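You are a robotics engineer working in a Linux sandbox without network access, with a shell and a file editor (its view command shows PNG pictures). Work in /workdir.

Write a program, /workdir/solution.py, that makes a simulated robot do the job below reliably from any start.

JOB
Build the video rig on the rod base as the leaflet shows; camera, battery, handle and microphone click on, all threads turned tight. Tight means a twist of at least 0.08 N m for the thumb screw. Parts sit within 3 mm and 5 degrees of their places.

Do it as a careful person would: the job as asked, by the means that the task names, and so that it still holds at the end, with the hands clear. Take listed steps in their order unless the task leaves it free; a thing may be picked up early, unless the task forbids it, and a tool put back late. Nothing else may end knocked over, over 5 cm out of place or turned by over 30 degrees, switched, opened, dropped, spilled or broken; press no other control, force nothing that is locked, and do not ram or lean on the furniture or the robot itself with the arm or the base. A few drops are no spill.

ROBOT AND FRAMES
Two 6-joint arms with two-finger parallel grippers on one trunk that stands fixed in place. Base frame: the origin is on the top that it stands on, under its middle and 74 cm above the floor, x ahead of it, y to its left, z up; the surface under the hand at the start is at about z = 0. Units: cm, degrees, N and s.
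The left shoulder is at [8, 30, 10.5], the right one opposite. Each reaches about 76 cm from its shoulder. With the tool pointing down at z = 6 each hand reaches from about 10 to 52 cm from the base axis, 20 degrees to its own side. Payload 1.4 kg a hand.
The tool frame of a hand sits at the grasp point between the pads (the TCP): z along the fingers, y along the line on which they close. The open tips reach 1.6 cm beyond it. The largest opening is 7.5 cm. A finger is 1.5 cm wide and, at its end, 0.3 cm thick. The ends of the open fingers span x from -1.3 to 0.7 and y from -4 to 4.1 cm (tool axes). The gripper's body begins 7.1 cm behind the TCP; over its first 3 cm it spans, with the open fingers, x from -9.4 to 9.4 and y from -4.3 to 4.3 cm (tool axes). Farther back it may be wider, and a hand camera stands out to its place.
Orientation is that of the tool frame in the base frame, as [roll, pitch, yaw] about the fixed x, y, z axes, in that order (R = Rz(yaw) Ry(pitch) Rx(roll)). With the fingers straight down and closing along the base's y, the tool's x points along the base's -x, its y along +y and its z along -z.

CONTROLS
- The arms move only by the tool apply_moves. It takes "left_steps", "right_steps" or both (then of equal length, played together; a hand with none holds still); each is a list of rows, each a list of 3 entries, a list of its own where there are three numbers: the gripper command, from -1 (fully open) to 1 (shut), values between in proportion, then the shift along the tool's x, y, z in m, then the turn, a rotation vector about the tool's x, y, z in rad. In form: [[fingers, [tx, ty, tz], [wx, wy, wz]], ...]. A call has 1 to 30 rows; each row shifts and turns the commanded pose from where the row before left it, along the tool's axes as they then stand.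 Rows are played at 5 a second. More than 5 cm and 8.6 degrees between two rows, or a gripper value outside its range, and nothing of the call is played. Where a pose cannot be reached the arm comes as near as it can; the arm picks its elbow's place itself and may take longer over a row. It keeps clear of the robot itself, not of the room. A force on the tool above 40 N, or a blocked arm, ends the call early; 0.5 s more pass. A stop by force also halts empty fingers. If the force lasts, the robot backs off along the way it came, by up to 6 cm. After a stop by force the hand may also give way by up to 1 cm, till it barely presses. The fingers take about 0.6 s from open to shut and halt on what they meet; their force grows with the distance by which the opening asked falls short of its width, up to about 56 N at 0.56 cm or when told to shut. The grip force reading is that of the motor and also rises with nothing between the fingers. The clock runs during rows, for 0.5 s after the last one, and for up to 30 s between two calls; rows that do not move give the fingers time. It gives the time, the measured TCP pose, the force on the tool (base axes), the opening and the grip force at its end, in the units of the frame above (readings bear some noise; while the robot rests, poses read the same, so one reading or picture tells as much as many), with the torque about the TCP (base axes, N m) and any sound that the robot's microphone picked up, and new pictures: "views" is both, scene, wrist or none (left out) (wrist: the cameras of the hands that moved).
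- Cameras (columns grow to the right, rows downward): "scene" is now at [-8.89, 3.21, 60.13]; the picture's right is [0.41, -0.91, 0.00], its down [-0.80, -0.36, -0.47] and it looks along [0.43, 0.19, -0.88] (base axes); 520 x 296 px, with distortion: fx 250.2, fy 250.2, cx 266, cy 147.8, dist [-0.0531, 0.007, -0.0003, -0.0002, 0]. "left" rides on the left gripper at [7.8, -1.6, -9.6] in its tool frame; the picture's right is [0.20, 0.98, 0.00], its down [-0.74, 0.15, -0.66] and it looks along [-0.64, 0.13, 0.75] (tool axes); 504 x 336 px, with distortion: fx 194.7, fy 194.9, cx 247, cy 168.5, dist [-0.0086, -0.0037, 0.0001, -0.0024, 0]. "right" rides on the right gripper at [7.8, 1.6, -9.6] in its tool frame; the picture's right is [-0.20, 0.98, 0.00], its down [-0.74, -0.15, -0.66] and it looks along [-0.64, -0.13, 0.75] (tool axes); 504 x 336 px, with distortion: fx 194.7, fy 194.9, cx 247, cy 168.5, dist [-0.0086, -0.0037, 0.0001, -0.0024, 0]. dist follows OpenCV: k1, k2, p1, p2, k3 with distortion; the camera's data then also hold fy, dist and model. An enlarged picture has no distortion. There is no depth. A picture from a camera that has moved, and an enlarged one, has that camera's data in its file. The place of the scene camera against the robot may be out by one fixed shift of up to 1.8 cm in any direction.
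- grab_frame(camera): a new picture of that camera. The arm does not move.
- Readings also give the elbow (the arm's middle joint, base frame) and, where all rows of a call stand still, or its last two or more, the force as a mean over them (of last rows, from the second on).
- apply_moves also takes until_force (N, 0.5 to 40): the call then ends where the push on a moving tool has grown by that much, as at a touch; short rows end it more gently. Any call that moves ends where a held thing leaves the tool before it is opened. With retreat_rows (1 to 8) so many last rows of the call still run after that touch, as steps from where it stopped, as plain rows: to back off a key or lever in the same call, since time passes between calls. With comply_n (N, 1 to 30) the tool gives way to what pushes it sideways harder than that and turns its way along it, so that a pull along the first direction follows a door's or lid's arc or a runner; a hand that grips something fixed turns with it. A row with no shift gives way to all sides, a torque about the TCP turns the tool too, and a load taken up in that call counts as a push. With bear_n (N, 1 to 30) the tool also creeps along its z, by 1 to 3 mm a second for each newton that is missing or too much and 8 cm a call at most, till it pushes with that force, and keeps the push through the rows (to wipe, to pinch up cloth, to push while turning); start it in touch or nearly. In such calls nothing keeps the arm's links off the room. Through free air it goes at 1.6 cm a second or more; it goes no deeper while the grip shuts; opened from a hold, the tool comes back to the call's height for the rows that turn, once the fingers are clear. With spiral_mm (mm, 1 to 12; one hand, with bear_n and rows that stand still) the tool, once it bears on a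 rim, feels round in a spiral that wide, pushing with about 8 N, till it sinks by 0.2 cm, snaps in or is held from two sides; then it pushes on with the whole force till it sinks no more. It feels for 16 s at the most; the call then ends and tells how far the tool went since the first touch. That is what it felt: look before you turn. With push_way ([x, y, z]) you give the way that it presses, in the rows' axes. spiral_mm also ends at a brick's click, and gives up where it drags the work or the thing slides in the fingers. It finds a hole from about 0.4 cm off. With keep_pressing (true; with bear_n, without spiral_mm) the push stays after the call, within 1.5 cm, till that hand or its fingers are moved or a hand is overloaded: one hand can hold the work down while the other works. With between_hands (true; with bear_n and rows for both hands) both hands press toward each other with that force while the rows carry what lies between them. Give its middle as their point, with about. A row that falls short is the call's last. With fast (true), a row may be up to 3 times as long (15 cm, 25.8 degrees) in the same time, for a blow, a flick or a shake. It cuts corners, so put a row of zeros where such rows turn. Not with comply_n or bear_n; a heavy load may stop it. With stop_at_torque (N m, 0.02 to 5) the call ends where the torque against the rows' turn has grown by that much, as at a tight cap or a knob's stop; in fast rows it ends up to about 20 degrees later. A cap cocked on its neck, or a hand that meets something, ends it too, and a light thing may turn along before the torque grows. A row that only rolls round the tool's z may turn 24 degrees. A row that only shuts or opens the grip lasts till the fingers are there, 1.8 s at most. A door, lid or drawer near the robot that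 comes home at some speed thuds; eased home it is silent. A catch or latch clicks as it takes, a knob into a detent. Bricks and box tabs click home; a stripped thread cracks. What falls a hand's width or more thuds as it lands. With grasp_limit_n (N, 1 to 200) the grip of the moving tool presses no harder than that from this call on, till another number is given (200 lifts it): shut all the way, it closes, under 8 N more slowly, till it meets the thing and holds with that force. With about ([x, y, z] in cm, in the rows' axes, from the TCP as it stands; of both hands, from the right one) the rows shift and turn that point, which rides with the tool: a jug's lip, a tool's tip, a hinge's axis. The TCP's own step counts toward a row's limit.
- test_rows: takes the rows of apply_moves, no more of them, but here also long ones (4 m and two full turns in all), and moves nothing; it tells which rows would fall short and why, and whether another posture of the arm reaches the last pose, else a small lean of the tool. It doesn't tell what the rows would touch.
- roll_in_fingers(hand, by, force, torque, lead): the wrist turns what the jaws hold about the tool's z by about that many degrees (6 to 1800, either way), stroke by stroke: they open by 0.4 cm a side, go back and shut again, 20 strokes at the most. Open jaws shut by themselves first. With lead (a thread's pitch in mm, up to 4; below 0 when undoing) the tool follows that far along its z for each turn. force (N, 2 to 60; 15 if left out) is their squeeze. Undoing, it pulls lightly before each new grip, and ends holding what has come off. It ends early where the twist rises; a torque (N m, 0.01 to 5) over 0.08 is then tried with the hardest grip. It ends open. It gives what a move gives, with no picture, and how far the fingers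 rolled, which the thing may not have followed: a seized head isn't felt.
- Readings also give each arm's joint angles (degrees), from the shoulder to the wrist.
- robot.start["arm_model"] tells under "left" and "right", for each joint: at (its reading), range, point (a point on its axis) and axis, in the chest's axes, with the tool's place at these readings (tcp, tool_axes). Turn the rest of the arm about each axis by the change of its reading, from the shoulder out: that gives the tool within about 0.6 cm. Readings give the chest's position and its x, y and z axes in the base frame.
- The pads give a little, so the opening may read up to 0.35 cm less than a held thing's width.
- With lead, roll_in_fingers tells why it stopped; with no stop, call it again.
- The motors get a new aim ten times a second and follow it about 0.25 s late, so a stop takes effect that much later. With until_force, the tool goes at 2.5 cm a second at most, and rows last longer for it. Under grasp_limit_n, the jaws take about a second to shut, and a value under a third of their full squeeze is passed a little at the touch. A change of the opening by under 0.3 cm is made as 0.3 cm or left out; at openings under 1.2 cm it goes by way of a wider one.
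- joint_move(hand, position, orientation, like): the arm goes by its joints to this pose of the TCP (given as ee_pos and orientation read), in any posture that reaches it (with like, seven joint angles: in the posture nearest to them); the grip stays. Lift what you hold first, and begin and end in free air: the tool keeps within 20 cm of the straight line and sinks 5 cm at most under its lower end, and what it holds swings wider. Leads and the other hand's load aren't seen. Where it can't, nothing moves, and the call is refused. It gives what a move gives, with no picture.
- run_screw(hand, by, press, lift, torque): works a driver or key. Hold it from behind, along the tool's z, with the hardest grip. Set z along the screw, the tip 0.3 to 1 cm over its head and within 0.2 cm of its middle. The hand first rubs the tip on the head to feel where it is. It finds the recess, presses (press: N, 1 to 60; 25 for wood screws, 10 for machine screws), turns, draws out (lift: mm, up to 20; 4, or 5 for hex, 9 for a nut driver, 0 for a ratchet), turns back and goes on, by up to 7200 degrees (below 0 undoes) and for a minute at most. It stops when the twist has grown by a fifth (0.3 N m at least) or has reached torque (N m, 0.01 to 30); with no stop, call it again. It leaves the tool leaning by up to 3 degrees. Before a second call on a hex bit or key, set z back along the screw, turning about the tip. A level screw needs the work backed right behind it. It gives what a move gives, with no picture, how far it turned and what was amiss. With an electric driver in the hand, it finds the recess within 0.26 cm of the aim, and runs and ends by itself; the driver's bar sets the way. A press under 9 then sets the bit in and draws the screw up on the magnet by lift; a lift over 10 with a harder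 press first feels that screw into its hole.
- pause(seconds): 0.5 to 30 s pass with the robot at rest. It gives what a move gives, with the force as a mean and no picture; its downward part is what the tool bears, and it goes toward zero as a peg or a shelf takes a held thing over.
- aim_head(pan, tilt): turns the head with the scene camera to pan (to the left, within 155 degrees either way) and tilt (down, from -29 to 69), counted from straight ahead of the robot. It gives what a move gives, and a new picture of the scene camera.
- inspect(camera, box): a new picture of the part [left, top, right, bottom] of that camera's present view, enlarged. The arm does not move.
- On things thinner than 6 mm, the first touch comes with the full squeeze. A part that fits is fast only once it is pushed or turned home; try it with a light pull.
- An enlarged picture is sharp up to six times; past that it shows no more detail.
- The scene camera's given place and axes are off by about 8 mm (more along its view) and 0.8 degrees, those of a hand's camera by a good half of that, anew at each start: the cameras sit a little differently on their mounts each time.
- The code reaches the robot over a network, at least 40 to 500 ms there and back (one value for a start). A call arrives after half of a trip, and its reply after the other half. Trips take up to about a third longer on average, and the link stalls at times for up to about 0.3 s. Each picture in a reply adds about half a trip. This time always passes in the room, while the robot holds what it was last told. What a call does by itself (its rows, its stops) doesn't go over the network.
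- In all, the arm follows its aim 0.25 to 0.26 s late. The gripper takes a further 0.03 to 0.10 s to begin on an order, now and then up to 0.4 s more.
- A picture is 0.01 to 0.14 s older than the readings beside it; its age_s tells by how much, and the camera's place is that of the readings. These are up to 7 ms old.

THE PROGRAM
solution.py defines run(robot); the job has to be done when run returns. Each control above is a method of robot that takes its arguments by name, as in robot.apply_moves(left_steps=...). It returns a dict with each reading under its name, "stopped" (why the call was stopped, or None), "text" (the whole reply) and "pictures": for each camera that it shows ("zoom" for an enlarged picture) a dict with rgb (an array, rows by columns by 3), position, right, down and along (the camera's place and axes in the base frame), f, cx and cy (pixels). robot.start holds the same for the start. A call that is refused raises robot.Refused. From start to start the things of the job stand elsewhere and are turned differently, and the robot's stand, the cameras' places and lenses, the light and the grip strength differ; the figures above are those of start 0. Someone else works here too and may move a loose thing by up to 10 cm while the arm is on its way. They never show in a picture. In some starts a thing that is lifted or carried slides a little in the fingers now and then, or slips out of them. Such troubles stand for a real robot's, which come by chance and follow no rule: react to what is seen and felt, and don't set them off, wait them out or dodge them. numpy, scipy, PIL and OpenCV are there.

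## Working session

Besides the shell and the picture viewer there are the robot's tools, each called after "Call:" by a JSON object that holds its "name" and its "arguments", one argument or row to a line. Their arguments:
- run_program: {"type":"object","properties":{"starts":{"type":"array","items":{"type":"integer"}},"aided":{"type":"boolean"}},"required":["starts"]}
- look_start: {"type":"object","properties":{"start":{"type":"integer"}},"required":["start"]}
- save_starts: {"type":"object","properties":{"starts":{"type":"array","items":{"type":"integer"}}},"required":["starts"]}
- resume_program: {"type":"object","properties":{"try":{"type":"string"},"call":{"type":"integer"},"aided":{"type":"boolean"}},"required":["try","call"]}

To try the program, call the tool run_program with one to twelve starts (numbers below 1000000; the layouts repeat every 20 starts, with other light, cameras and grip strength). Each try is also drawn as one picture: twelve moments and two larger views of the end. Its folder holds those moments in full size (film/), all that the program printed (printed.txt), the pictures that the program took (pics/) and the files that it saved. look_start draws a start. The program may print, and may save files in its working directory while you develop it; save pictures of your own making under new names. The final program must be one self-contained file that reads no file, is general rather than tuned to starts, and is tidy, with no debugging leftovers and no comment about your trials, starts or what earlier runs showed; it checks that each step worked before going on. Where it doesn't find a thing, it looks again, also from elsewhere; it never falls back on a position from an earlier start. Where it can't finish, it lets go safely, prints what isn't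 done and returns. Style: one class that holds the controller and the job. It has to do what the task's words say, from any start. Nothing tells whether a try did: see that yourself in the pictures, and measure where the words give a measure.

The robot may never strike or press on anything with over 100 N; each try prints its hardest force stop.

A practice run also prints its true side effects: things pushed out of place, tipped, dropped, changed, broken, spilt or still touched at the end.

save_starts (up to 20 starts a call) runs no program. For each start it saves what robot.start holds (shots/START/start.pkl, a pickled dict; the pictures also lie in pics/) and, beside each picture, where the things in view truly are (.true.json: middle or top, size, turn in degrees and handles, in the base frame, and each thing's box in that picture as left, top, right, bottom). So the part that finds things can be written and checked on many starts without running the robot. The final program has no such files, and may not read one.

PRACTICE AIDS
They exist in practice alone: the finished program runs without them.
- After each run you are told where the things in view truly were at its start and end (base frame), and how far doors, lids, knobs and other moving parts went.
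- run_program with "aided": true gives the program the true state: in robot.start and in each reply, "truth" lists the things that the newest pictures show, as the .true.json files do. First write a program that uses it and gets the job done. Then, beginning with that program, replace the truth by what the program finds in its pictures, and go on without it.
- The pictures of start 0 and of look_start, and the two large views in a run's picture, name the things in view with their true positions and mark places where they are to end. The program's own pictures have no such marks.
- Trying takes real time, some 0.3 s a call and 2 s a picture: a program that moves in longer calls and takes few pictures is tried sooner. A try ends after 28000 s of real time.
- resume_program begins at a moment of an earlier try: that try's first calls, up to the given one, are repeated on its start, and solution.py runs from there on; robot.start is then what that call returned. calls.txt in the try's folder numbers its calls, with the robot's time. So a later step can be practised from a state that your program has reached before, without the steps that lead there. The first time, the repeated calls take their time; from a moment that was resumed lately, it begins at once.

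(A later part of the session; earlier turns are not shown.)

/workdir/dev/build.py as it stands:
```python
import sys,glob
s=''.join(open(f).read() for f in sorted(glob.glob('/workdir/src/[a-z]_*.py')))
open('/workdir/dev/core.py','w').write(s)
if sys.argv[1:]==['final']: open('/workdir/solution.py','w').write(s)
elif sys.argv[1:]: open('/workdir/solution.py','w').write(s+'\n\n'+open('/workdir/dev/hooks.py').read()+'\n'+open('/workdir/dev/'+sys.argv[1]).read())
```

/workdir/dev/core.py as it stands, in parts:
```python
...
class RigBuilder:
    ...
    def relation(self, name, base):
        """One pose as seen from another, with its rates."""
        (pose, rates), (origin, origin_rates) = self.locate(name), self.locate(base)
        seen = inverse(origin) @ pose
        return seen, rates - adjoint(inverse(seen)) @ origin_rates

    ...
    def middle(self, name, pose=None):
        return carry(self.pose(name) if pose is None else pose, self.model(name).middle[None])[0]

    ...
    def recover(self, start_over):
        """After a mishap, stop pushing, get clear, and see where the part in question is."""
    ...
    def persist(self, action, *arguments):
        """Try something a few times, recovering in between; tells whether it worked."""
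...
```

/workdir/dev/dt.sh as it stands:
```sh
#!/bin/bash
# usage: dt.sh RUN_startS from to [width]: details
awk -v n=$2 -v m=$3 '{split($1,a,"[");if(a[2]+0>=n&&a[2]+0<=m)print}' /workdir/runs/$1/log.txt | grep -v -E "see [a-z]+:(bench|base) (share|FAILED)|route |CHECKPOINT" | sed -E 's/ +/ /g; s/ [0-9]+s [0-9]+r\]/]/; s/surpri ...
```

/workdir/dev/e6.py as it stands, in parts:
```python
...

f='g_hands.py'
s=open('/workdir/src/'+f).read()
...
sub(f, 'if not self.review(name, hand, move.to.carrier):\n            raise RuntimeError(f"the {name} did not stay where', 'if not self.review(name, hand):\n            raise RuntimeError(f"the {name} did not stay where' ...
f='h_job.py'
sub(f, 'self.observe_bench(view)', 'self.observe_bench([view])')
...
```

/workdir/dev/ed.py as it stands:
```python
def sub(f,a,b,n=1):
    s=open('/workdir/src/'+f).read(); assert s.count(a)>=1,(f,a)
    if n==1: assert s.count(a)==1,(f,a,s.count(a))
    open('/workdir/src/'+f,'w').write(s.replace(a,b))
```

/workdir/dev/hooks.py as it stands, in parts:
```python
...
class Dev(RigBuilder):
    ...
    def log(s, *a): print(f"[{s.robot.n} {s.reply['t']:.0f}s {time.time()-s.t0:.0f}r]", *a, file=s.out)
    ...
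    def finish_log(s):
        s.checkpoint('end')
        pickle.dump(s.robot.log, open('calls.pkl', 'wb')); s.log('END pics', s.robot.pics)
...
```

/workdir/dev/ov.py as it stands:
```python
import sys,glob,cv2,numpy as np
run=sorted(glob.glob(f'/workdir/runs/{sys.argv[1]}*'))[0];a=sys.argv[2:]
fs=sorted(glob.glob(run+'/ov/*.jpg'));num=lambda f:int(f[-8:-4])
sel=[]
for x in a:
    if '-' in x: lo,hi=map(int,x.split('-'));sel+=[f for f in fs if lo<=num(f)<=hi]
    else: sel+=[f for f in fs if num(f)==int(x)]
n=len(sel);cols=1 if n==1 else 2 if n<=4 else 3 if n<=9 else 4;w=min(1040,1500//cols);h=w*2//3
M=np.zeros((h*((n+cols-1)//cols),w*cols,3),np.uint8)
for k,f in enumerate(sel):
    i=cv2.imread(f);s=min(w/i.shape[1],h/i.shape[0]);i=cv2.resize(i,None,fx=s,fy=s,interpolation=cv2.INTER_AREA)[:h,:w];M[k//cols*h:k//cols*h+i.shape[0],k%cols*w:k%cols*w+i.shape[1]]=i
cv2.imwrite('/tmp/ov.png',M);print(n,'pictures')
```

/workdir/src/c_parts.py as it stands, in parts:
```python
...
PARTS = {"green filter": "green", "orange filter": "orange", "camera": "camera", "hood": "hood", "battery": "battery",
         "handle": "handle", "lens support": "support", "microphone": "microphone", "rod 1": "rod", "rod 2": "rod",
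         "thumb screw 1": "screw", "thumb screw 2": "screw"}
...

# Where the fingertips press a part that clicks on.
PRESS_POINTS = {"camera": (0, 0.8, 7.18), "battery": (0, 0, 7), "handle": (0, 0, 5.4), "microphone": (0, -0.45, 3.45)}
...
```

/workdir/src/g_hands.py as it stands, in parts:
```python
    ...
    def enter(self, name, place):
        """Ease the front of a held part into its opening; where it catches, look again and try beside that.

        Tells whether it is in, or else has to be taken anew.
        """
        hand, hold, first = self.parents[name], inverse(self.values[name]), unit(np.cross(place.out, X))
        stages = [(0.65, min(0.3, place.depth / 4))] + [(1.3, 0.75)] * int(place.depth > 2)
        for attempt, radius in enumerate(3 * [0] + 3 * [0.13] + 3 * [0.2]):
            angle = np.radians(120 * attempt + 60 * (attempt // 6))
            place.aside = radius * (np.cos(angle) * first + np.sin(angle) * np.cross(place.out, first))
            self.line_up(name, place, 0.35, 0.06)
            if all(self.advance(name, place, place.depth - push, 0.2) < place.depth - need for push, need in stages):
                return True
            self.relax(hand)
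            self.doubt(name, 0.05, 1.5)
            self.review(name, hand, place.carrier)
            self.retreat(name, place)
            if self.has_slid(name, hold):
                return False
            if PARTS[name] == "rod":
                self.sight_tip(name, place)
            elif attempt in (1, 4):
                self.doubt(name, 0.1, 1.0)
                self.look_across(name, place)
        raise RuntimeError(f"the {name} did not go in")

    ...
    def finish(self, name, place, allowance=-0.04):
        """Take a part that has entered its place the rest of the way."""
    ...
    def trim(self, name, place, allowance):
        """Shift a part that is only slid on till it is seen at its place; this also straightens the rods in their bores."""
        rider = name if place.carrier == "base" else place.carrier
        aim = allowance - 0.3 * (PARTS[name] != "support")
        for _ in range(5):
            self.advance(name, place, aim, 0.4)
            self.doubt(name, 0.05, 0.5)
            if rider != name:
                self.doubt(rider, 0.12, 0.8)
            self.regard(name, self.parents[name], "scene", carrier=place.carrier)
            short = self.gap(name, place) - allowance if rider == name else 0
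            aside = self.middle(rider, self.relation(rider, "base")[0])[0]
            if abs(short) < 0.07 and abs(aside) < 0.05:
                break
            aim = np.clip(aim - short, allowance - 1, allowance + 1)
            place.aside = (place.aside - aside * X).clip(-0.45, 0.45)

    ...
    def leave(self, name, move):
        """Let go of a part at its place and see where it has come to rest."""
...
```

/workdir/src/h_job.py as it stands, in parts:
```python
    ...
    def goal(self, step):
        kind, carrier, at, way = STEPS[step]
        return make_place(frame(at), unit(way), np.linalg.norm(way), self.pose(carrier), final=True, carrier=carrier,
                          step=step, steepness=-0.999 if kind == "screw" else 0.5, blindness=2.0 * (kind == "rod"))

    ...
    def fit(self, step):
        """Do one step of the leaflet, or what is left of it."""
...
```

```bash
cd /workdir/dev; ./dt.sh 059_start58 0 999 150 | grep -v "resync\|settle" | head -70; python3 ov.py 059_start58 120-150
```

```text
[113] advance to 4.85 got 5.38 lag [-0.1 0.12 0.3 -1.41 0.47 0.07] F [0.0, 0.8, -0.2] side [-0.04 -0.02 0.17] [1.03 0.25 0.43]
[117] see left:rod 2 share 0.81 n 90 sur 2.9 moved 0.02cm 0.1deg colour 0.47
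[117] see scene:rod 2 share 0.81 n 36 sur 2.1 moved 0.03cm 0.1deg colour 0.39
[118] SIGHT rod 2
[125] see right:rod 2 share 0.97 n 136 sur 4.1 moved 0.25cm 2.6deg colour 0.43
[125] see scene:rod 2 share 0.88 n 30 sur 0.9 moved 0.25cm 2.6deg colour 0.39
[129] see right:rod 2 share 0.98 n 51 sur 1.4 moved 0.01cm 0.1deg colour 0.43
[129] see scene:rod 2 share 0.89 n 30 sur 0.3 moved 0.01cm 0.1deg colour 0.39
[131] SIGHTED [2.92 16.58 2.68] [1.17 3.9] tip [3.06 9.66 2.21]
[135] advance to 4.85 got 5.24 lag [-0.2 0.24 -0.09 -0.76 -0.19 -0.25] F [0.4, 1.1, 0.4] side [-0.05 -0.01 0.05] [0.43 0.45 0.04]
[139] see left:rod 2 share 0.82 n 90 sur 5.1 moved 0.13cm 2.7deg colour 0.48
[139] see scene:rod 2 share 0.89 n 31 sur 7.3 moved 0.13cm 2.7deg colour 0.34
[140] SIGHT rod 2
[147] see right:rod 2 share 0.99 n 145 sur 3.0 moved 0.29cm 2.2deg colour 0.44
[147] see scene:rod 2 share 0.86 n 29 sur 1.7 moved 0.29cm 2.2deg colour 0.36
[153] see right:rod 2 share 0.98 n 62 sur 20.5 moved 0.10cm 0.9deg colour 0.58
[153] see scene:rod 2 share 0.87 n 29 sur 0.8 moved 0.09cm 0.9deg colour 0.34
[155] SIGHTED [3.2 16.7 3.02] [0.89 0.51] tip [3.3 9.76 2.96]
[160] advance to 4.85 got 5.20 lag [-0.19 0.12 -0.07 -0.28 0.34 -0.01] F [-1.2, 1.0, -1.4] side [0.16 -0.01 0.05] [0.38 -0.11 0.43]
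[161] advance to 4.20 got 4.30 lag [0. -0.09 0.2 -0.33 0.34 0.11] F [-0.4, 2.0, -0.9] side [0.04 -0.01 0.03] [0.34 -0.09 0.21]
[162] play left 1 {'grasp_limit_n': 6} lag [-0.07 -0.21 0.27 -0.41 0.34 0.13] F [-1.4, 1.1, -1.2] w 1.45 []
[163] advance to 3.08 got 3.36 lag [-0.08 0.19 -0.28 -0.11 0.3 0.11] F [-0.8, 1.1, -1.3] side [0.05 -0.01 0.] [0.3 -0.08 0.37]
[164] advance to 2.06 got 2.44 lag [-0.18 0.17 -0.21 -0.23 0.3 -0.06] F [-1.1, 1.1, -1.1] side [0.15 -0.01 0.02] [0.4 -0.09 0.37]
[165] advance to 1.14 got 1.56 lag [-0.14 0.13 -0.05 -0.58 0.38 0.03] F [0.5, -1.1, 0.3] side [0.11 -0.01 0.05] [0.61 0. 0.44]
[166] advance to 0.26 got 0.76 lag [-0.29 0.14 -0.09 -0.7 0.06 0.17] F [0.3, 0.9, -0.4] side [0.08 -0.01 0.01] [0.52 0.35 0.62]
[167] advance to -0.80 got -0.04 lag [-0.16 0.22 -0.24 -1.09 0.78 0.11] F [-0.2, 2.4, -1.1] side [0.06 -0.03 0.02] [1.29 0.01 0.67]
[169] play left 1 {'grasp_limit_n': 3} lag [-0.12 0.11 -0.2 0.14 0.08 0.] F [-0.3, 0.1, -1.2] w 1.46 []
[170] play left 1 {} lag [-0.02 0.09 -0.16 0.1 0.21 0.04] F [0.6, -0.6, 0.3] w 2.46 []
[174] see left:rod 2 share 0.88 n 101 sur 1.7 moved 0.09cm 1.0deg colour 0.61
[174] see scene:rod 2 share 0.88 n 55 sur 1.5 moved 0.10cm 1.0deg colour 0.42
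[174] LEFT rod 2 [2.97 10.55 2.98 -0.02 0. 0.] off [0.06 0.94] [([27.2, 28.0, 1.5], -135.0, 0), ([33.0, -7.5, 3.0], -90.0, 16), ([30.0, -18.0, 2.8], -
[174] DONE far rod rod 2 error 0.20 [([27.2, 28.0, 1.5], -135.0, 0), ([33.0, -7.5, 3.0], -90.0, 16), ([30.0, -18.0, 2.8], -90.0, 0)]
[174] END pics 21
12 pictures
```

View /tmp/ov.png

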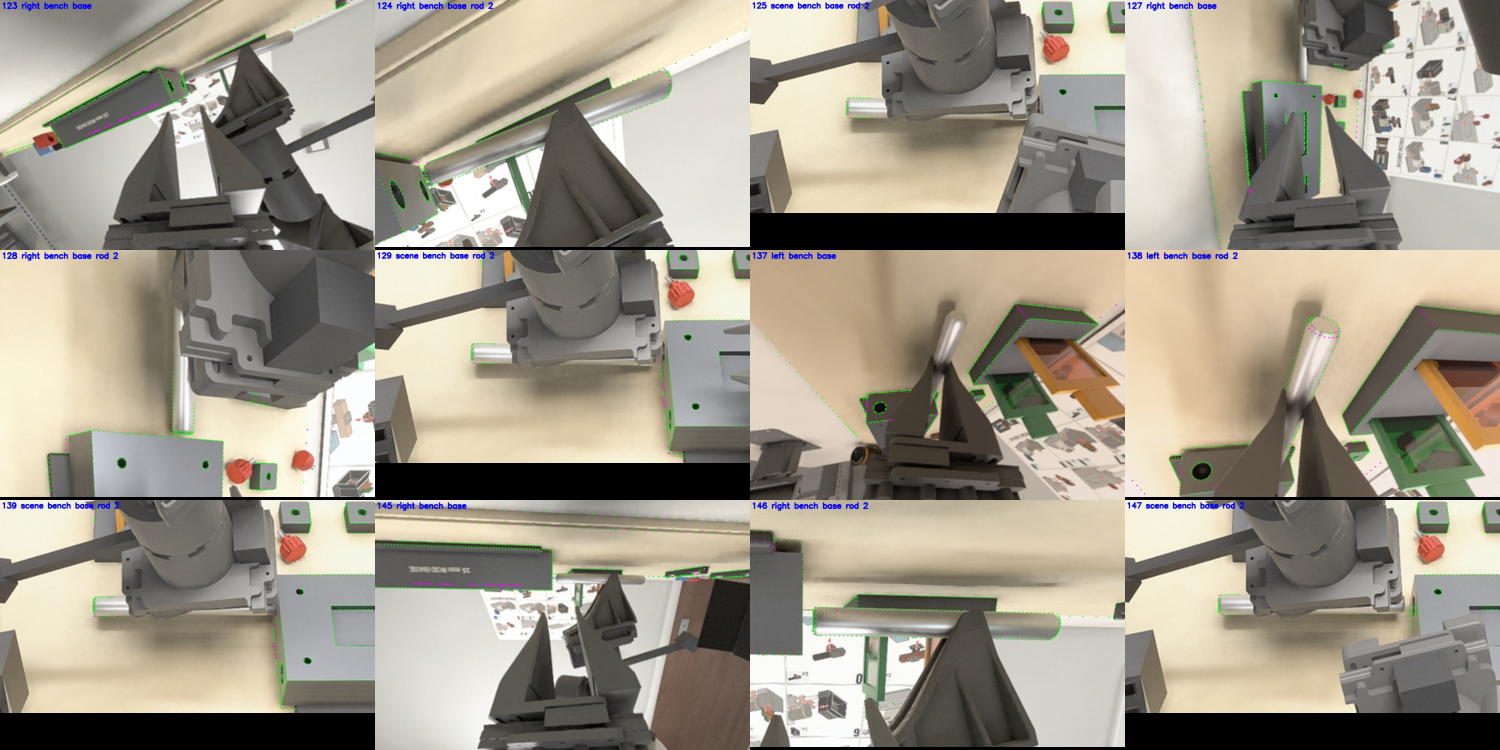

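```bash
cd /workdir/dev; cp ../src_056/c_parts.py ../src/c_parts.py; cp ../src_056/f_plan.py ../src/f_plan.py; python3 - <<'EOF'
from ed import sub
sub('h_job.py',''', blindness=2.0 * (kind == "rod"))''',''')''')
sub('g_hands.py','''        stages = [(0.65, min(0.3, place.depth / 4))] + [(1.3, 0.75)] * int(place.depth > 2)
''','''        stages = [(0.85 if PARTS[name] == "rod" else 0.65, min(0.3, place.depth / 4))] + [(1.3, 0.75)] * int(place.depth > 2)
''')
EOF
diff -r ../src_056 ../src
cat > x6.py <<'EOF'
def run(robot):
    import traceback
    j=Dev(robot,'/workdir/runs/056_start53/ck/153.pkl');j.patience=0
    try:
        with contextlib.redirect_stdout(j.out):
            name,move=j.doing
            if j.enter(name,move.to):
                j.entered[name]=move;j.finish(name,move.to);j.leave(name,move);j.fit(move.to.step)
    except BaseException: j.log('CRASH', traceback.format_exc()[-900:])
    finally: j.finish_log()
EOF
python3 build.py x6.py
```

```text
diff -r ../src_056/d_belief.py ../src/d_belief.py
17c17
<         self.doing, self.handled, self.mishaps, self.fumbles = (None, None), set(), {}, []
---
>         self.doing, self.handled, self.mishaps, self.fumbles, self.misses = (None, None), set(), {}, [], []
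486a487
>         self.misses.clear()
diff -r ../src_056/g_hands.py ../src/g_hands.py
50a51
>                 self.misses.append(name)
57a59
>             self.misses.append(name)
58a61
>         self.misses.clear()
146a150,161
>     def sight_tip(self, name, place):
>         """Find the tip of a held rod with the other hand's camera from two sides, as its own camera can't tell its height."""
>         hand, slot, along, used = other_hand(self.parents[name]), self.slots[name], Z, []
>         tip = carry(self.pose(name), self.front(name, place)).mean(0)
>         self.cov[slot, slot] += without_spin(self.parts[name], spread(0.2, 2.0))
>         for _ in range(2):
>             if any(self.peer(hand, tip, reach, used, along) for reach in (23, 28, 33)):
>                 self.observe_bench([self.take(hand)])
>                 self.regard(name, hand, "scene", carrier=place.carrier)
>                 along = unit((tip - self.pose(hand + " camera")[:3, 3]) * [1, 0, 1])
>         self.park(hand)
> 
153c168
<         stages = [(0.65, min(0.3, place.depth / 4))] + [(1.3, 0.75)] * int(place.depth > 2)
---
>         stages = [(0.85 if PARTS[name] == "rod" else 0.65, min(0.3, place.depth / 4))] + [(1.3, 0.75)] * int(place.depth > 2)
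166c181,183
<             if attempt in (1, 4):
---
>             if PARTS[name] == "rod":
>                 self.sight_tip(name, place)
>             elif attempt in (1, 4):
271c288
<         for stroke in range(30):
---
>         for stroke in range(40):
275,276c292,293
<             postures = self.joints_for(hand, shifted(turns, middle))
<             free = np.flatnonzero((leeway(postures) > 3) & (self.room(hand, postures, 3.0, [name]) > 0.3))
---
>             postures = self.joints_for(hand, shifted(turns, middle), 4)
>             free = np.flatnonzero((leeway(postures) > 0.5) & (self.room(hand, postures, 3.0, [name]) > 0.3))
283c300
<             path = self.joints_for(hand, shifted(turns[span], middle - np.outer(np.linspace(0.1, 0.25, len(span)), Z)))
---
>             path = self.joints_for(hand, shifted(turns[span], middle - np.outer(np.linspace(0.1, 0.25, len(span)), Z)), 4)
diff -r ../src_056/h_job.py ../src/h_job.py
114c114
<         if not self.confirm(name) or name not in self.entered and not self.lies_steadily(name):
---
>         if self.misses.count(name) > 2 or not self.confirm(name) or name not in self.entered and not self.lies_steadily(name):
182c182
<         """Grip again; a part that is gone may have dropped into its place, or else is lost."""
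---
>         """Grip again; a part that is gone may have dropped into its place or stuck in it, or else is lost."""
188c188
<         elif self.close_to(name, move.to) and move.to.step:
---
>         elif self.close_to(name, move.to) and move.to.step and (move.to.out[2] or self.gap(name, move.to) < move.to.depth - 0.5):
```

Call:
{"name": "resume_program", "arguments": {
  "try": "056_start53",
  "call": 153,
  "aided": true
}}

```text
start 53: the program ran to its end; ended at 451 s after 16 calls; force stops 0; side effects: none; picture: runs/060_start53/film.png
truly, at the start (base frame, cm): rig rod middle [33.6, 40.0, 2.3], turned -90.0 degrees; rig rod middle [44.3, 46.9, 1.5], turned 180.0 degrees; lens support middle [28.5, 21.7, 2.8], turned -125.0 degrees; matte box hood middle [22.0, 43.1, 6.1], turned -104.0 degrees; orange filter slide middle [43.0, 22.8, 5.8], turned -90.0 degrees; green filter slide middle [43.0, 17.2, 5.8], turned -90.0 degrees; thumb screw middle [44.0, 0.8, 1.7], turned -87.0 degrees; thumb screw middle [36.0, 23.3, 1.8], turned 151.0 degrees; box camera middle [22.9, -20.6, 3.6], turned 175.0 degrees; block battery middle [45.1, -24.7, 2.8], turned -167.0 degrees; top handle middle [36.3, -33.9, 1.9], turned -12.0 degrees; rig microphone middle [45.5, -12.6, 2.3], turned -29.0 degrees; white lead middle [42.0, -38.0, 0.3]; green lead middle [42.0, -41.5, 0.3]; yellow lead middle [42.0, -45.0, 0.3]; white plug middle [25.0, -38.0, 0.6], turned -90.0 degrees
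truly, at the end (base frame, cm): rig rod middle [33.0, 12.5, 3.0], turned 91.0 degrees; rig rod middle [27.0, 12.5, 3.0], turned 90.0 degrees; lens support middle [44.5, 30.4, 2.8], turned -90.0 degrees; matte box hood middle [22.0, 43.1, 6.1], turned -104.0 degrees; orange filter slide middle [43.0, 22.8, 5.8], turned -90.0 degrees; green filter slide middle [43.0, 17.2, 5.8], turned -90.0 degrees; thumb screw middle [44.0, 0.8, 1.7], turned -87.0 degrees; thumb screw middle [36.0, 23.3, 1.8], turned 151.0 degrees; box camera middle [22.9, -20.6, 3.6], turned 175.0 degrees; block battery middle [45.1, -24.7, 2.8], turned -166.0 degrees; top handle middle [36.3, -33.9, 1.9], turned -12.0 degrees; rig microphone middle [45.5, -12.6, 2.3], turned -29.0 degrees; video rig work board middle [35.5, 8.5, 1.5], turned -90.0 degrees; rod base middle [30.0, 2.0, 2.8], turned -90.0 degrees; video rig leaflet middle [64.7, 10.2, 13.3], turned -91.0 degrees; blue lead middle [42.0, 56.0, 0.3]
```

```bash
cd /workdir/dev; ./dt.sh 060_start53 0 999 150 | grep -v "resync\|settle" | head -50; cat > x6.py <<'EOF'
def run(robot):
    import traceback
    j=Dev(robot,'/workdir/runs/056_start37/ck/288.pkl');j.patience=0
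    try:
        with contextlib.redirect_stdout(j.out):
            name,move=j.doing
            j.entered[name]=move;j.finish(name,move.to);j.leave(name,move);j.fit(move.to.step)
    except BaseException: j.log('CRASH', traceback.format_exc()[-900:])
    finally: j.finish_log()
EOF
python3 build.py x6.py; ls ../runs/056_start37/ck/288.pkl
```

```text
[156] advance to 4.65 got 4.72 lag [-0.1 0.15 -0.03 0.01 -0.01 -0.09] F [-0.6, 0.5, -0.1] side [0.04 0. 0.05] [-0.07 -0.11 0.09]
[157] advance to 4.20 got 4.33 lag [-0.13 0.05 0.02 -0.13 0.03 -0.03] F [0.2, -0.4, 0.6] side [0.03 -0. 0.03] [0.05 0.03 0.23]
[158] play left 1 {'grasp_limit_n': 6} lag [0.15 0.1 -0.08 -0.04 0.15 0.16] F [0.6, 0.1, -0.9] w 1.45 []
[159] advance to 2.85 got 2.87 lag [-0.03 0.16 -0.12 0.12 0.01 0.03] F [-0.6, 0.1, 0.0] side [0.01 0. 0.02] [-0.08 -0.13 0.08]
[160] advance to 1.57 got 1.69 lag [-0.08 0.12 -0.24 0.15 0.08 -0.13] F [-0.3, 0.5, -0.7] side [0.02 -0. -0.04] [0.05 -0.09 0.04]
[161] advance to 0.39 got 0.54 lag [-0.15 0.15 -0.25 0.19 0.04 0.06] F [-0.4, 0.1, -1.2] side [0.04 0. -0.03] [-0.02 -0.09 0.33]
[162] advance to -0.80 got -0.09 lag [-0.18 0.3 -0.46 -0.63 1.11 -0.16] F [-0.2, 1.5, -0.3] side [-0.09 -0.03 0.01] [1.35 -0.09 0.24]
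[164] play left 1 {'grasp_limit_n': 3} lag [-0.08 0.01 -0.02 0.08 0.17 -0.06] F [0.9, 0.1, -1.0] w 1.47 []
[165] play left 1 {} lag [-0.13 -0.04 -0.02 0.08 0.12 -0.06] F [0.2, 0.2, -0.3] w 2.46 []
[169] see left:rod 1 share 0.81 n 95 sur 2.0 moved 0.07cm 0.3deg colour 0.72
[169] see scene:rod 1 share 0.95 n 75 sur 8.8 moved 0.06cm 0.3deg colour 0.52
[169] LEFT rod 1 [-3.05 10.37 3.04 -0.01 0. 0.] off [0.13 0.32] [([33.0, 12.5, 3.0], 91.0, 16), ([27.0, 12.5, 3.0], 90.0, 1), ([30.0, 2.0, 2.8], -90.0
[169] DONE near rod rod 1 error 0.41 [([33.0, 12.5, 3.0], 91.0, 16), ([27.0, 12.5, 3.0], 90.0, 1), ([30.0, 2.0, 2.8], -90.0, 0)]
[169] END pics 3
../runs/056_start37/ck/288.pkl
```

Call:
{"name": "resume_program", "arguments": {
  "try": "056_start37",
  "call": 288,
  "aided": true
}}

```text
start 37: the program ran to its end; ended at 943 s after 76 calls; force stops 0; side effects: none; picture: runs/061_start37/film.png
truly, at the start (base frame, cm): rig rod middle [28.6, 24.8, 1.6], turned -35.0 degrees; rig rod middle [44.7, 26.9, 1.5], turned -72.0 degrees; lens support middle [29.2, 18.1, 2.8], turned 154.0 degrees; matte box hood middle [25.5, 38.4, 6.1], turned -90.0 degrees; orange filter slide middle [43.0, 17.8, 5.8], turned -90.0 degrees; green filter slide middle [43.0, 12.2, 5.8], turned -90.0 degrees; thumb screw middle [47.9, -14.3, 2.0], turned -19.0 degrees; thumb screw middle [45.7, 7.0, 1.8], turned 120.0 degrees; box camera middle [21.7, -28.7, 3.6], turned -146.0 degrees; block battery middle [47.6, -33.5, 2.8], turned -107.0 degrees; top handle middle [51.1, -22.9, 2.0], turned -90.0 degrees; rig microphone middle [48.6, -2.4, 2.0], turned 85.0 degrees; white lead middle [42.0, -43.0, 0.3]; green lead middle [42.0, -46.5, 0.3]; white plug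 middle [25.0, -43.0, 0.6], turned -90.0 degrees; yellow lead middle [42.0, -50.0, 0.3]
truly, at the end (base frame, cm): rig rod middle [27.0, 7.5, 3.0], turned 90.0 degrees; rig rod middle [33.0, 7.5, 3.0], turned 90.0 degrees; lens support middle [46.0, 40.5, 2.8], turned -60.0 degrees; matte box hood middle [25.5, 38.4, 6.1], turned -90.0 degrees; orange filter slide middle [43.0, 17.8, 5.8], turned -90.0 degrees; green filter slide middle [43.0, 12.2, 5.8], turned -90.0 degrees; thumb screw middle [47.9, -14.2, 2.0], turned 21.0 degrees; thumb screw middle [33.0, 4.4, 5.2], turned -20.0 degrees; box camera middle [21.6, -28.7, 3.6], turned -146.0 degrees; rig microphone middle [48.7, -2.4, 2.0], turned 85.0 degrees; video rig work board middle [35.5, 3.5, 1.5], turned -90.0 degrees; rod base middle [30.0, -3.0, 2.8], turned -90.0 degrees; video rig leaflet middle [65.7, 10.1, 13.3], turned -89.0 degrees
```

```bash
cd /workdir/dev; ./dt.sh 061_start37 0 999 190 | grep -v "resync\|settle\|play right 1 " | head -50
```

```text
[291] play right 30 {'stop_at_torque': 0.1} lag [0. 0. 0. 0. 0. 0.] F [-0.5, 0.3, 0.5] w 1.78 ['stopped in row 22 (right hand): the torque grew by the amount asked; the commanded pose is now
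[293] see right:scr 1 share 1.01 n 67 sur 0.6 moved 0.07cm 0.8deg colour 0.92
[296] play right 30 {'stop_at_torque': 0.1} lag [-0.07 -0.07 0.06 0.2 -0.61 0.6] F [4.0, 3.1, 2.7] w 1.8 []
[298] see right:scr 1 share 0.97 n 67 sur 1.0 moved 0.09cm 0.1deg colour 0.92
[302] play right 30 {'stop_at_torque': 0.1} lag [0.06 -0.31 0.98 -0.65 0.19 0.29] F [3.0, 1.1, 2.7] w 1.8 []
[304] see right:scr 1 share 0.99 n 67 sur 0.5 moved 0.05cm 0.2deg colour 0.92
[308] play right 30 {'stop_at_torque': 0.1} lag [0.09 -0.42 0.72 -0.4 -0.05 0.44] F [2.7, 2.5, 1.8] w 1.8 []
[310] see right:scr 1 share 0.98 n 67 sur 0.3 moved 0.04cm 0.1deg colour 0.93
[314] play right 30 {'stop_at_torque': 0.1} lag [-0.03 -0.13 1.11 -0.88 -0.47 0.45] F [-1.0, -1.8, 0.2] w 1.8 []
[316] see right:scr 1 share 0.98 n 67 sur 0.4 moved 0.05cm 0.2deg colour 0.94
[320] play right 30 {'stop_at_torque': 0.1} lag [0.15 -0.65 1.15 -0.8 -0.44 0.78] F [2.0, 2.2, 1.8] w 1.78 []
[322] see right:scr 1 share 1.01 n 67 sur 0.2 moved 0.02cm 0.3deg colour 0.95
[326] play right 30 {'stop_at_torque': 0.1} lag [0.07 -0.39 0.87 -0.58 -0.35 0.66] F [-0.2, -1.4, 1.7] w 1.8 []
[328] see right:scr 1 share 1.00 n 67 sur 0.4 moved 0.05cm 0.1deg colour 0.94
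[332] play right 30 {'stop_at_torque': 0.1} lag [-0.09 -0.07 0.83 -0.57 -0.58 0.36] F [2.6, 0.7, 1.9] w 1.8 []
[334] see right:scr 1 share 1.00 n 67 sur 0.4 moved 0.06cm 0.1deg colour 0.94
[338] play right 30 {'stop_at_torque': 0.1} lag [0.1 -0.32 0.38 0.02 -0.06 0.69] F [0.4, -0.1, 0.1] w 1.8 []
[340] see right:scr 1 share 1.01 n 67 sur 0.2 moved 0.03cm 0.1deg colour 0.94
[344] play right 30 {'stop_at_torque': 0.1} lag [0.23 -0.55 0.92 -0.66 -0.24 0.48] F [1.4, 2.2, 1.8] w 1.8 []
[346] see right:scr 1 share 0.98 n 67 sur 0.2 moved 0.05cm 0.0deg colour 0.94
[350] play right 30 {'stop_at_torque': 0.1} lag [0.08 -0.28 0.72 -0.44 -0.64 1.05] F [4.2, 3.9, 2.0] w 1.78 []
[352] see right:scr 1 share 0.98 n 67 sur 0.1 moved 0.01cm 0.1deg colour 0.95
[364] see right:scr 1 share 0.99 n 67 sur 0.4 moved 0.07cm 0.1deg colour 0.95
[364] see scene:scr 1 share 0.99 n 54 sur 0.4 moved 0.07cm 0.1deg colour 0.93
[364] LEFT scr 1 [2.99 7.38 5.19 0.01 0.02 -0.] off [0.02 1.24] [([47.9, -14.2, 2.0], 21.0, 103), ([33.0, 4.4, 5.2], -20.0, 0)]
[364] DONE far scr scr 1 error 0.25 [([47.9, -14.2, 2.0], 21.0, 103), ([33.0, 4.4, 5.2], -20.0, 0)]
[364] END pics 14
```

```bash
cd /workdir/dev; cat > x6.py <<'EOF'
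def run(robot):
    import traceback
    j=Dev(robot,'/workdir/runs/056_start23/ck/113.pkl');j.patience=4
    try:
        with contextlib.redirect_stdout(j.out):
            j.recover(False);j.persist(j.fit,'far rod')
    except BaseException: j.log('CRASH', traceback.format_exc()[-900:])
    finally: j.finish_log()
EOF
python3 build.py x6.py; cat fin.py; python3 fin.py 056; for s in 21 32 35 36 37 39 46 47 53 58 60; do grep "VERIFY \(hood\|green\|orange\)" ../runs/056_start$s/log.txt | tail -3 | sed -E 's/ +/ /g' | cut -c1-150; done
```

```text
"true end places relative to the base, from an aided run's last replies"
import pickle,glob,sys,numpy as np,collections
np.set_printoptions(suppress=True,linewidth=190,precision=2)
NOM={'rig rod':(3,10.5,3),'thumb screw':(3,7.4,5.2),'lens support':(0,11.4,3.6),'box camera':(0,4.7,8.1),'matte box hood':(0,16.9,6.8),'green filter slide':(0,14.6,9.3),'orange filter slide':(0,16.4,9.3),'block battery':(0,-6.1,8),'top handle':(0,.8,14.4),'rig microphone':(0,.2,19.1)}
tot=collections.defaultdict(list)
for run in sorted(glob.glob(f'/workdir/runs/{sys.argv[1]}_*')):
    last={}
    for c in pickle.load(open(run+'/calls.pkl','rb')):
        for t in c[3].get('truth') or []:
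            if 'centre' in t: last[t['name'],t['centre'][0]>last.get(('rod base',0),{'centre':[0]})['centre'][0] if t['name'] in('rig rod','thumb screw') else 0]=t
    if ('rig microphone',0) not in last or last['rig microphone',0]['centre'][2]<15: continue
    b=last['rod base',0];a=np.radians((b['yaw']+45)%90-45);R=np.array([[np.cos(a),np.sin(a),0],[-np.sin(a),np.cos(a),0],[0,0,1]]);out=f"{run[-2:]} base{b['centre'][:2]} {b['yaw']}"
    for (n,side),t in last.items():
        if n in NOM:
            d=R@(np.array(t['centre'])-[*b['centre'][:2],0])-np.array(NOM[n])*[1 if side else -1,1,1];tot[n].append(d)
            if np.linalg.norm(d)>.17: out+=f' | {n.split()[-2][:3]}{n.split()[-1][:3]} {d}'
    print(out)
for n,v in tot.items(): print(n,np.mean(v,0),np.std(v,0))
21 base[30.0, 7.0] -90.0 | filsli [0.2 0.  0. ] | filsli [0.2 0.1 0. ]
32 base[30.0, 1.9] -90.0 | filsli [0.2 0.  0. ] | filsli [0.2 0.  0. ]
35 base[30.0, -3.0] -90.0 | filsli [0.2 0.1 0. ]
36 base[30.0, 7.0] -90.0
37 base[30.0, -3.0] -90.0 | boxhoo [0.2 0.  0. ] | filsli [0.2 0.  0. ] | filsli [0.2 0.  0. ]
39 base[30.0, 2.0] -90.0 | filsli [ 0.2 -0.1  0. ] | filsli [0.2 0.  0. ]
46 base[30.0, -8.0] -90.0
47 base[30.0, -18.0] -90.0 | lensup [ 0.  -0.2  0. ]
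53 base[30.0, 2.0] -90.0
58 base[30.0, -18.1] -90.0 | filsli [0.2 0.  0. ]
60 base[25.0, 7.0] -90.0 | filsli [0.2 0.1 0. ] | filsli [0.2 0.  0. ]
rig rod [ 0.03  0.   -0.1 ] [0.04 0.02 0.  ]
lens support [ 0.04 -0.05  0.  ] [0.05 0.07 0.  ]
matte box hood [ 0.09 -0.02  0.  ] [0.05 0.04 0.  ]
orange filter slide [ 0.15 -0.01  0.  ] [0.05 0.07 0.  ]
green filter slide [0.15 0.02 0.  ] [0.05 0.07 0.  ]
thumb screw [0. 0. 0.] [0. 0. 0.]
box camera [ 0. -0.  0.] [0. 0. 0.]
block battery [0. 0. 0.] [0. 0. 0.]
top handle [ 0. -0.  0.] [0. 0. 0.]
rig microphone [0. 0. 0.] [0. 0. 0.]
[1059 2556s 2804r] VERIFY hood True [ 0.07 13.65 1.57 -0.01 0. -0.01] error 0.66 [([30.1, 23.9, 6.8], -90.0, 1)]
[1063 2560s 2811r] VERIFY green filter True [ 0.27 14.57 4.74 -0.01 -0.01 -0.01] error 0.44 [([30.2, 21.7, 9.3], -90.0, 1)]
[1067 2564s 2818r] VERIFY orange filter True [ 0.25 16.39 4.69 0. 0. -0.02] error 0.39 [([30.2, 23.4, 9.3], -91.0, 1)]
[1160 2717s 3107r] VERIFY hood True [ 0.06 13.52 1.61 -0.02 0.01 0.01] error 0.42 [([30.1, 18.8, 6.8], -89.0, 1)]
[1164 2721s 3114r] VERIFY green filter True [-0.13 14.36 4.6 -0.02 0.04 0.01] error 0.44 [([30.2, 16.5, 9.3], -89.0, 1)]
[1168 2725s 3121r] VERIFY orange filter True [-0.2 16.12 4.32 -0.02 0.06 0. ] error 0.67 [([30.2, 18.3, 9.3], -89.0, 1)]
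[1079 2845s 3118r] VERIFY hood True [ 0.08 13.64 1.55 -0.01 0.01 0. ] error 0.49 [([30.1, 13.9, 6.8], -90.0, 1)]
[1083 2849s 3125r] VERIFY green filter True [ 0.39 14.53 4.63 -0.02 -0.02 0.01] error 0.35 [([30.2, 11.7, 9.3], -90.0, 1)]
[1087 2856s 3133r] VERIFY orange filter True [ 0.07 16.28 4.65 -0.01 0.01 0. ] error 0.26 [([30.1, 13.4, 9.3], -90.0, 1)]
[1061 2568s 2876r] VERIFY hood True [ 0.03 13.61 1.53 -0.01 0. -0.01] error 0.37 [([30.1, 23.8, 6.8], -90.0, 1)]
[1065 2572s 2883r] VERIFY green filter True [ 0.27 14.54 4.68 -0. -0.01 -0.01] error 0.32 [([30.1, 21.5, 9.3], -90.0, 1)]
[1069 2577s 2890r] VERIFY orange filter True [ 0.2 16.48 4.71 0. -0.01 -0. ] error 0.43 [([30.1, 23.4, 9.3], -90.0, 1)]
[1222 2639s 2952r] VERIFY hood True [ 0.07 13.6 1.6 -0.02 0.01 -0.01] error 0.48 [([30.2, 13.9, 6.8], -90.0, 1)]
[1226 2643s 2959r] VERIFY green filter True [ 0.24 14.36 4.62 -0.03 0. -0. ] error 0.27 [([30.2, 11.6, 9.3], -90.0, 1)]
[1230 2648s 2966r] VERIFY orange filter True [ 0.14 16.27 4.69 -0.01 0.01 -0.01] error 0.28 [([30.2, 13.4, 9.3], -90.0, 1)]
[946 2296s 2633r] VERIFY hood True [ 0.06 13.58 1.55 -0.02 0.01 -0.01] error 0.36 [([30.1, 18.9, 6.8], -90.0, 1)]
[950 2300s 2638r] VERIFY green filter True [ 0.17 14.82 4.79 0.03 0.01 -0.01] error 0.59 [([30.2, 16.6, 9.3], -90.0, 1)]
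[954 2304s 2648r] VERIFY orange filter True [ 0.28 16.36 4.69 -0. -0. -0.01] error 0.43 [([30.2, 18.3, 9.3], -90.0, 1)]
[1158 3058s 3361r] VERIFY hood True [ 0.02 13.7 1.56 -0.01 0.01 0.01] error 0.71 [([30.0, 8.9, 6.8], -89.0, 1)]
[1162 3063s 3366r] VERIFY green filter True [-0.06 14.58 4.73 -0.02 0.02 0.01] error 0.35 [([30.1, 6.7, 9.3], -89.0, 1)]
[1166 3068s 3371r] VERIFY orange filter True [-0.06 16.31 4.56 -0.02 0.02 0.01] error 0.15 [([30.1, 8.5, 9.3], -89.0, 1)]
[1239 3261s 3521r] VERIFY hood True [-0.05 13.66 1.57 -0.01 0. 0. ] error 0.48 [([30.0, -1.1, 6.8], -90.0, 1)]
[1244 3271s 3531r] VERIFY green filter True [-0.19 14.9 4.64 0.02 0.03 0.02] error 0.51 [([30.1, -3.4, 9.3], -90.0, 1)]
[1248 3279s 3538r] VERIFY orange filter True [ 0.19 16.3 4.56 -0.01 -0.01 0. ] error 0.26 [([30.1, -1.7, 9.3], -90.0, 1)]
[1359 3223s 3647r] VERIFY hood True [ 0.05 13.56 1.58 -0.02 0. 0. ] error 0.33 [([30.1, 18.8, 6.8], -90.0, 1)]
[1363 3226s 3653r] VERIFY green filter True [ 0.02 14.43 4.7 -0.01 0.01 0. ] error 0.24 [([30.1, 16.5, 9.3], -90.0, 1)]
[1367 3231s 3659r] VERIFY orange filter True [ 0.25 16.33 4.63 -0. -0.01 0. ] error 0.27 [([30.1, 18.3, 9.3], -90.0, 1)]
[1794 3949s 4472r] VERIFY hood True [ 0.13 13.6 1.53 -0.01 0.01 0.01] error 0.90 [([30.1, -1.2, 6.8], -90.0, 1)]
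[1799 3959s 4481r] VERIFY green filter True [ 0.47 14.67 4.66 0. -0.04 0.01] error 0.51 [([30.1, -3.4, 9.3], -90.0, 1)]
[1803 3965s 4488r] VERIFY orange filter True [ 0.27 16.59 4.73 0.02 -0.01 -0. ] error 0.50 [([30.2, -1.7, 9.3], -90.0, 2)]
[1057 2499s 2792r] VERIFY hood True [ 0.05 13.66 1.54 -0.01 0. -0.01] error 0.70 [([25.1, 23.9, 6.8], -90.0, 1)]
[1066 2536s 2818r] VERIFY green filter True [ 0.12 14.73 4.77 0.01 0.01 0.02] error 0.47 [([25.2, 21.6, 9.3], -90.0, 1)]
[1077 2589s 2854r] VERIFY orange filter True [ 0.13 16.94 4.7 0.06 0.01 -0. ] error 0.80 [([25.2, 23.5, 9.3], -90.0, 1)]
```

Call:
{"name": "resume_program", "arguments": {
  "try": "056_start23",
  "call": 113,
  "aided": true
}}

```text
start 23: the program ran to its end; ended at 509 s after 75 calls; force stops 0; side effects: none; picture: runs/062_start23/film.png
truly, at the start (base frame, cm): rig rod middle [21.8, 20.7, 1.5], turned 101.0 degrees; rig rod middle [47.3, 27.5, 1.5], turned 5.0 degrees; lens support middle [31.9, 8.6, 2.8], turned 10.0 degrees; matte box hood middle [23.4, 38.4, 6.1], turned -102.0 degrees; orange filter slide middle [43.0, 12.8, 5.8], turned -90.0 degrees; green filter slide middle [43.0, 7.2, 5.8], turned -90.0 degrees; thumb screw middle [46.4, 19.4, 1.8], turned -55.0 degrees; thumb screw middle [51.1, -5.5, 1.3], turned -3.0 degrees; box camera middle [21.6, -31.7, 3.6], turned 103.0 degrees; block battery middle [43.8, -32.0, 2.8], turned -136.0 degrees; top handle middle [45.5, -40.9, 2.1], turned -160.0 degrees; rig microphone middle [41.9, -18.4, 2.2], turned 28.0 degrees; blue lead middle [42.0, 46.0, 0.3]; white lead middle [42.0, -48.0, 0.3]; red lead middle [42.0, 50.0, 0.3]; green lead middle [42.0, -51.5, 0.3]
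truly, at the end (base frame, cm): rig rod middle [33.0, 2.5, 3.0], turned 90.0 degrees; rig rod middle [47.3, 27.5, 1.5], turned 5.0 degrees; lens support middle [46.0, 35.4, 2.8], turned 120.0 degrees; matte box hood middle [23.4, 38.4, 6.1], turned -102.0 degrees; orange filter slide middle [43.0, 12.8, 5.8], turned -90.0 degrees; green filter slide middle [43.0, 7.2, 5.8], turned -90.0 degrees; thumb screw middle [46.4, 19.4, 1.8], turned -55.0 degrees; thumb screw middle [51.2, -5.6, 1.3], turned -27.0 degrees; box camera middle [21.6, -31.7, 3.6], turned 103.0 degrees; block battery middle [43.8, -32.0, 2.8], turned -132.0 degrees; top handle middle [45.5, -40.9, 2.1], turned -160.0 degrees; rig microphone middle [41.9, -18.4, 2.2], turned 28.0 degrees; video rig work board middle [35.5, -1.5, 1.5], turned -90.0 degrees; rod base middle [30.0, -8.0, 2.8], turned -90.0 degrees; video rig leaflet middle [64.7, -1.6, 13.3], turned -89.0 degrees
```

```bash
cd /workdir/dev; ./dt.sh 062_start23 0 999 150 | grep -v "resync\|settle\|play left 1 " | head -60
```

```text
[113] RECOVER False
[114] FORGET rod 1
[122] see scene:rod 1 share 0.99 n 162 sur 0.6 moved 0.03cm 2.5deg colour 0.66
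[122] identify rod 1 [2.8 16. 1.55] True [2.95 16.28 1.62 -0. -0.02 -3.13]
[122] PLAN rod 2 1.8s 7>l7:2.1
[122] PLAN rod 1 2.0s 14>r20:2.1
[122] PICK rod 1 right w 1.5 grasp [-0. -1.19 1.16] [-0. -0.26 -0.97]
[123] play right 1 {} lag [-0.12 -0.02 0.24 -0.05 -0.18 -0.09] F [-1.1, -0.3, 1.0] w 2.62 []
[128] see right:rod 1 share 0.90 n 109 sur 16.1 moved 0.20cm 0.7deg colour 0.73
[130] see right:rod 1 share 0.91 n 103 sur 15.5 moved 0.09cm 0.9deg colour 0.73
[134] play right 1 {'grasp_limit_n': 200} lag [-0.03 -0.08 0.12 -0.04 0.02 0.] F [-0.4, 0.0, 0.7] w 1.38 []
[138] see right:rod 1 share 0.85 n 114 sur 4.1 moved 0.21cm 1.7deg colour 0.81
[138] see scene:rod 1 share 0.78 n 115 sur 4.9 moved 0.19cm 1.7deg colour 0.68
[138] PLAN rod 1 2.2s 15>r19:0.1
[138] PUT rod 1 right far rod [2.97 10.48 3. -0. 0. 0.]
[142] see right:rod 1 share 0.89 n 116 sur 3.4 moved 0.20cm 0.9deg colour 0.74
[142] see scene:rod 1 share 0.95 n 66 sur 1.2 moved 0.20cm 0.9deg colour 0.62
[146] see right:rod 1 share 0.91 n 103 sur 1.5 moved 0.02cm 0.1deg colour 0.76
[146] see scene:rod 1 share 1.00 n 74 sur 3.1 moved 0.03cm 0.1deg colour 0.64
[150] advance to 4.65 got 5.51 lag [-0.16 -0.02 0.29 1.23 0.89 -0.26] F [0.3, 2.6, -1.5] side [-0.11 -0.04 0.16] [1.75 0.07 0.36]
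[154] see right:rod 1 share 1.00 n 71 sur 0.7 moved 0.10cm 0.6deg colour 0.77
[154] see scene:rod 1 share 1.01 n 56 sur 3.7 moved 0.11cm 0.6deg colour 0.60
[155] SIGHT rod 1
[162] see left:rod 1 share 0.99 n 130 sur 0.8 moved 0.08cm 0.3deg colour 0.53
[162] see scene:rod 1 FAILED n 17
[166] see left:rod 1 share 1.00 n 119 sur 1.1 moved 0.04cm 0.6deg colour 0.54
[166] see scene:rod 1 share 1.02 n 23 sur 0.5 moved 0.04cm 0.6deg colour 0.59
[171] SIGHTED [2.68 16.66 3.23] [0.28 1.02] tip [2.71 9.72 3.11]
[174] advance to 4.65 got 4.70 lag [-0. -0.28 0.3 -0.17 0.03 0.08] F [-0.4, 0.0, 0.2] side [0.01 0. -0.08] [-0.13 0.09 0.1]
[175] advance to 4.20 got 4.34 lag [-0.03 -0.45 0.52 -0.14 -0.05 0.02] F [-0.2, 0.8, -1.6] side [0.05 0. -0.09] [-0.1 -0. 0.05]
[176] play right 1 {'grasp_limit_n': 6} lag [0.07 -0.37 0.41 -0.09 0.11 0.] F [1.3, 1.3, -0.6] w 1.46 []
[177] advance to 2.96 got 3.12 lag [-0.06 -0.29 0.29 0.02 0.04 -0.05] F [0.5, 0.4, -0.5] side [-0.03 -0. -0.08] [0.04 0.05 0.09]
[178] advance to 1.82 got 1.97 lag [-0.04 -0.32 0.25 0.07 0.06 -0.06] F [0.6, 1.5, 0.4] side [-0. -0. -0.11] [0.04 0.07 0.05]
[179] advance to 0.67 got 0.90 lag [-0.14 -0.18 0.19 0.12 -0.01 -0.13] F [0.2, -0.4, -1.5] side [-0.11 -0. -0.03] [0.13 -0.04 0.15]
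[180] advance to 0.00 got 0.10 lag [0.07 -0.36 0.48 -0.14 0.19 -0.] F [1.2, 1.5, 0.2] side [0.12 -0. -0.03] [0.08 0.17 -0.07]
[181] advance to -0.80 got 0.02 lag [-0.18 -0.27 0.17 1.46 0.6 -0.1] F [1.1, 2.6, -0.8] side [0.04 -0.03 -0.01] [1.44 -0.24 0.44]
[183] play right 1 {'grasp_limit_n': 3} lag [-0.07 -0.02 0.05 0.04 0.05 0.] F [0.6, 0.0, -0.4] w 1.46 []
[184] play right 1 {} lag [0.04 -0.03 0.22 -0.19 0.13 0.] F [0.6, -0.6, -0.6] w 2.46 []
[188] see right:rod 1 share 0.98 n 56 sur 2.0 moved 0.04cm 1.0deg colour 0.72
[188] see scene:rod 1 share 0.78 n 43 sur 3.4 moved 0.04cm 1.0deg colour 0.55
[188] LEFT rod 1 [3. 10.52 2.96 -0.02 0. 0.] off [0.05 0.95] [([33.0, 2.5, 3.0], 90.0, 14), ([47.3, 27.5, 1.5], 5.0, 0), ([30.0, -8.0, 2.8], -90.0, 0)
[188] DONE far rod rod 1 error 0.19 [([33.0, 2.5, 3.0], 90.0, 14), ([47.3, 27.5, 1.5], 5.0, 0), ([30.0, -8.0, 2.8], -90.0, 0)]
[188] END pics 25
```

```bash
cd /workdir/dev; python3 - <<'EOF'
from ed import sub
sub('g_hands.py','''            aside = self.middle(rider, self.relation(rider, "base")[0])[0]
''','''            aside = self.middle(rider, self.relation(rider, "base")[0])[0] + HOOD_LEAN * (rider == "hood")
''')
sub('c_parts.py','''# Where the fingertips press a part''','''# The hood leans to the far side on its rods, and the filters with it; it is set this much to the near side.
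HOOD_LEAN = 0.07

# Where the fingertips press a part''')
EOF
python3 build.py x5.py; cp -r ../src ../src_063; df -h /workdir | tail -1
```

```text
/dev/vda        252G   35G   48G  42% /
```

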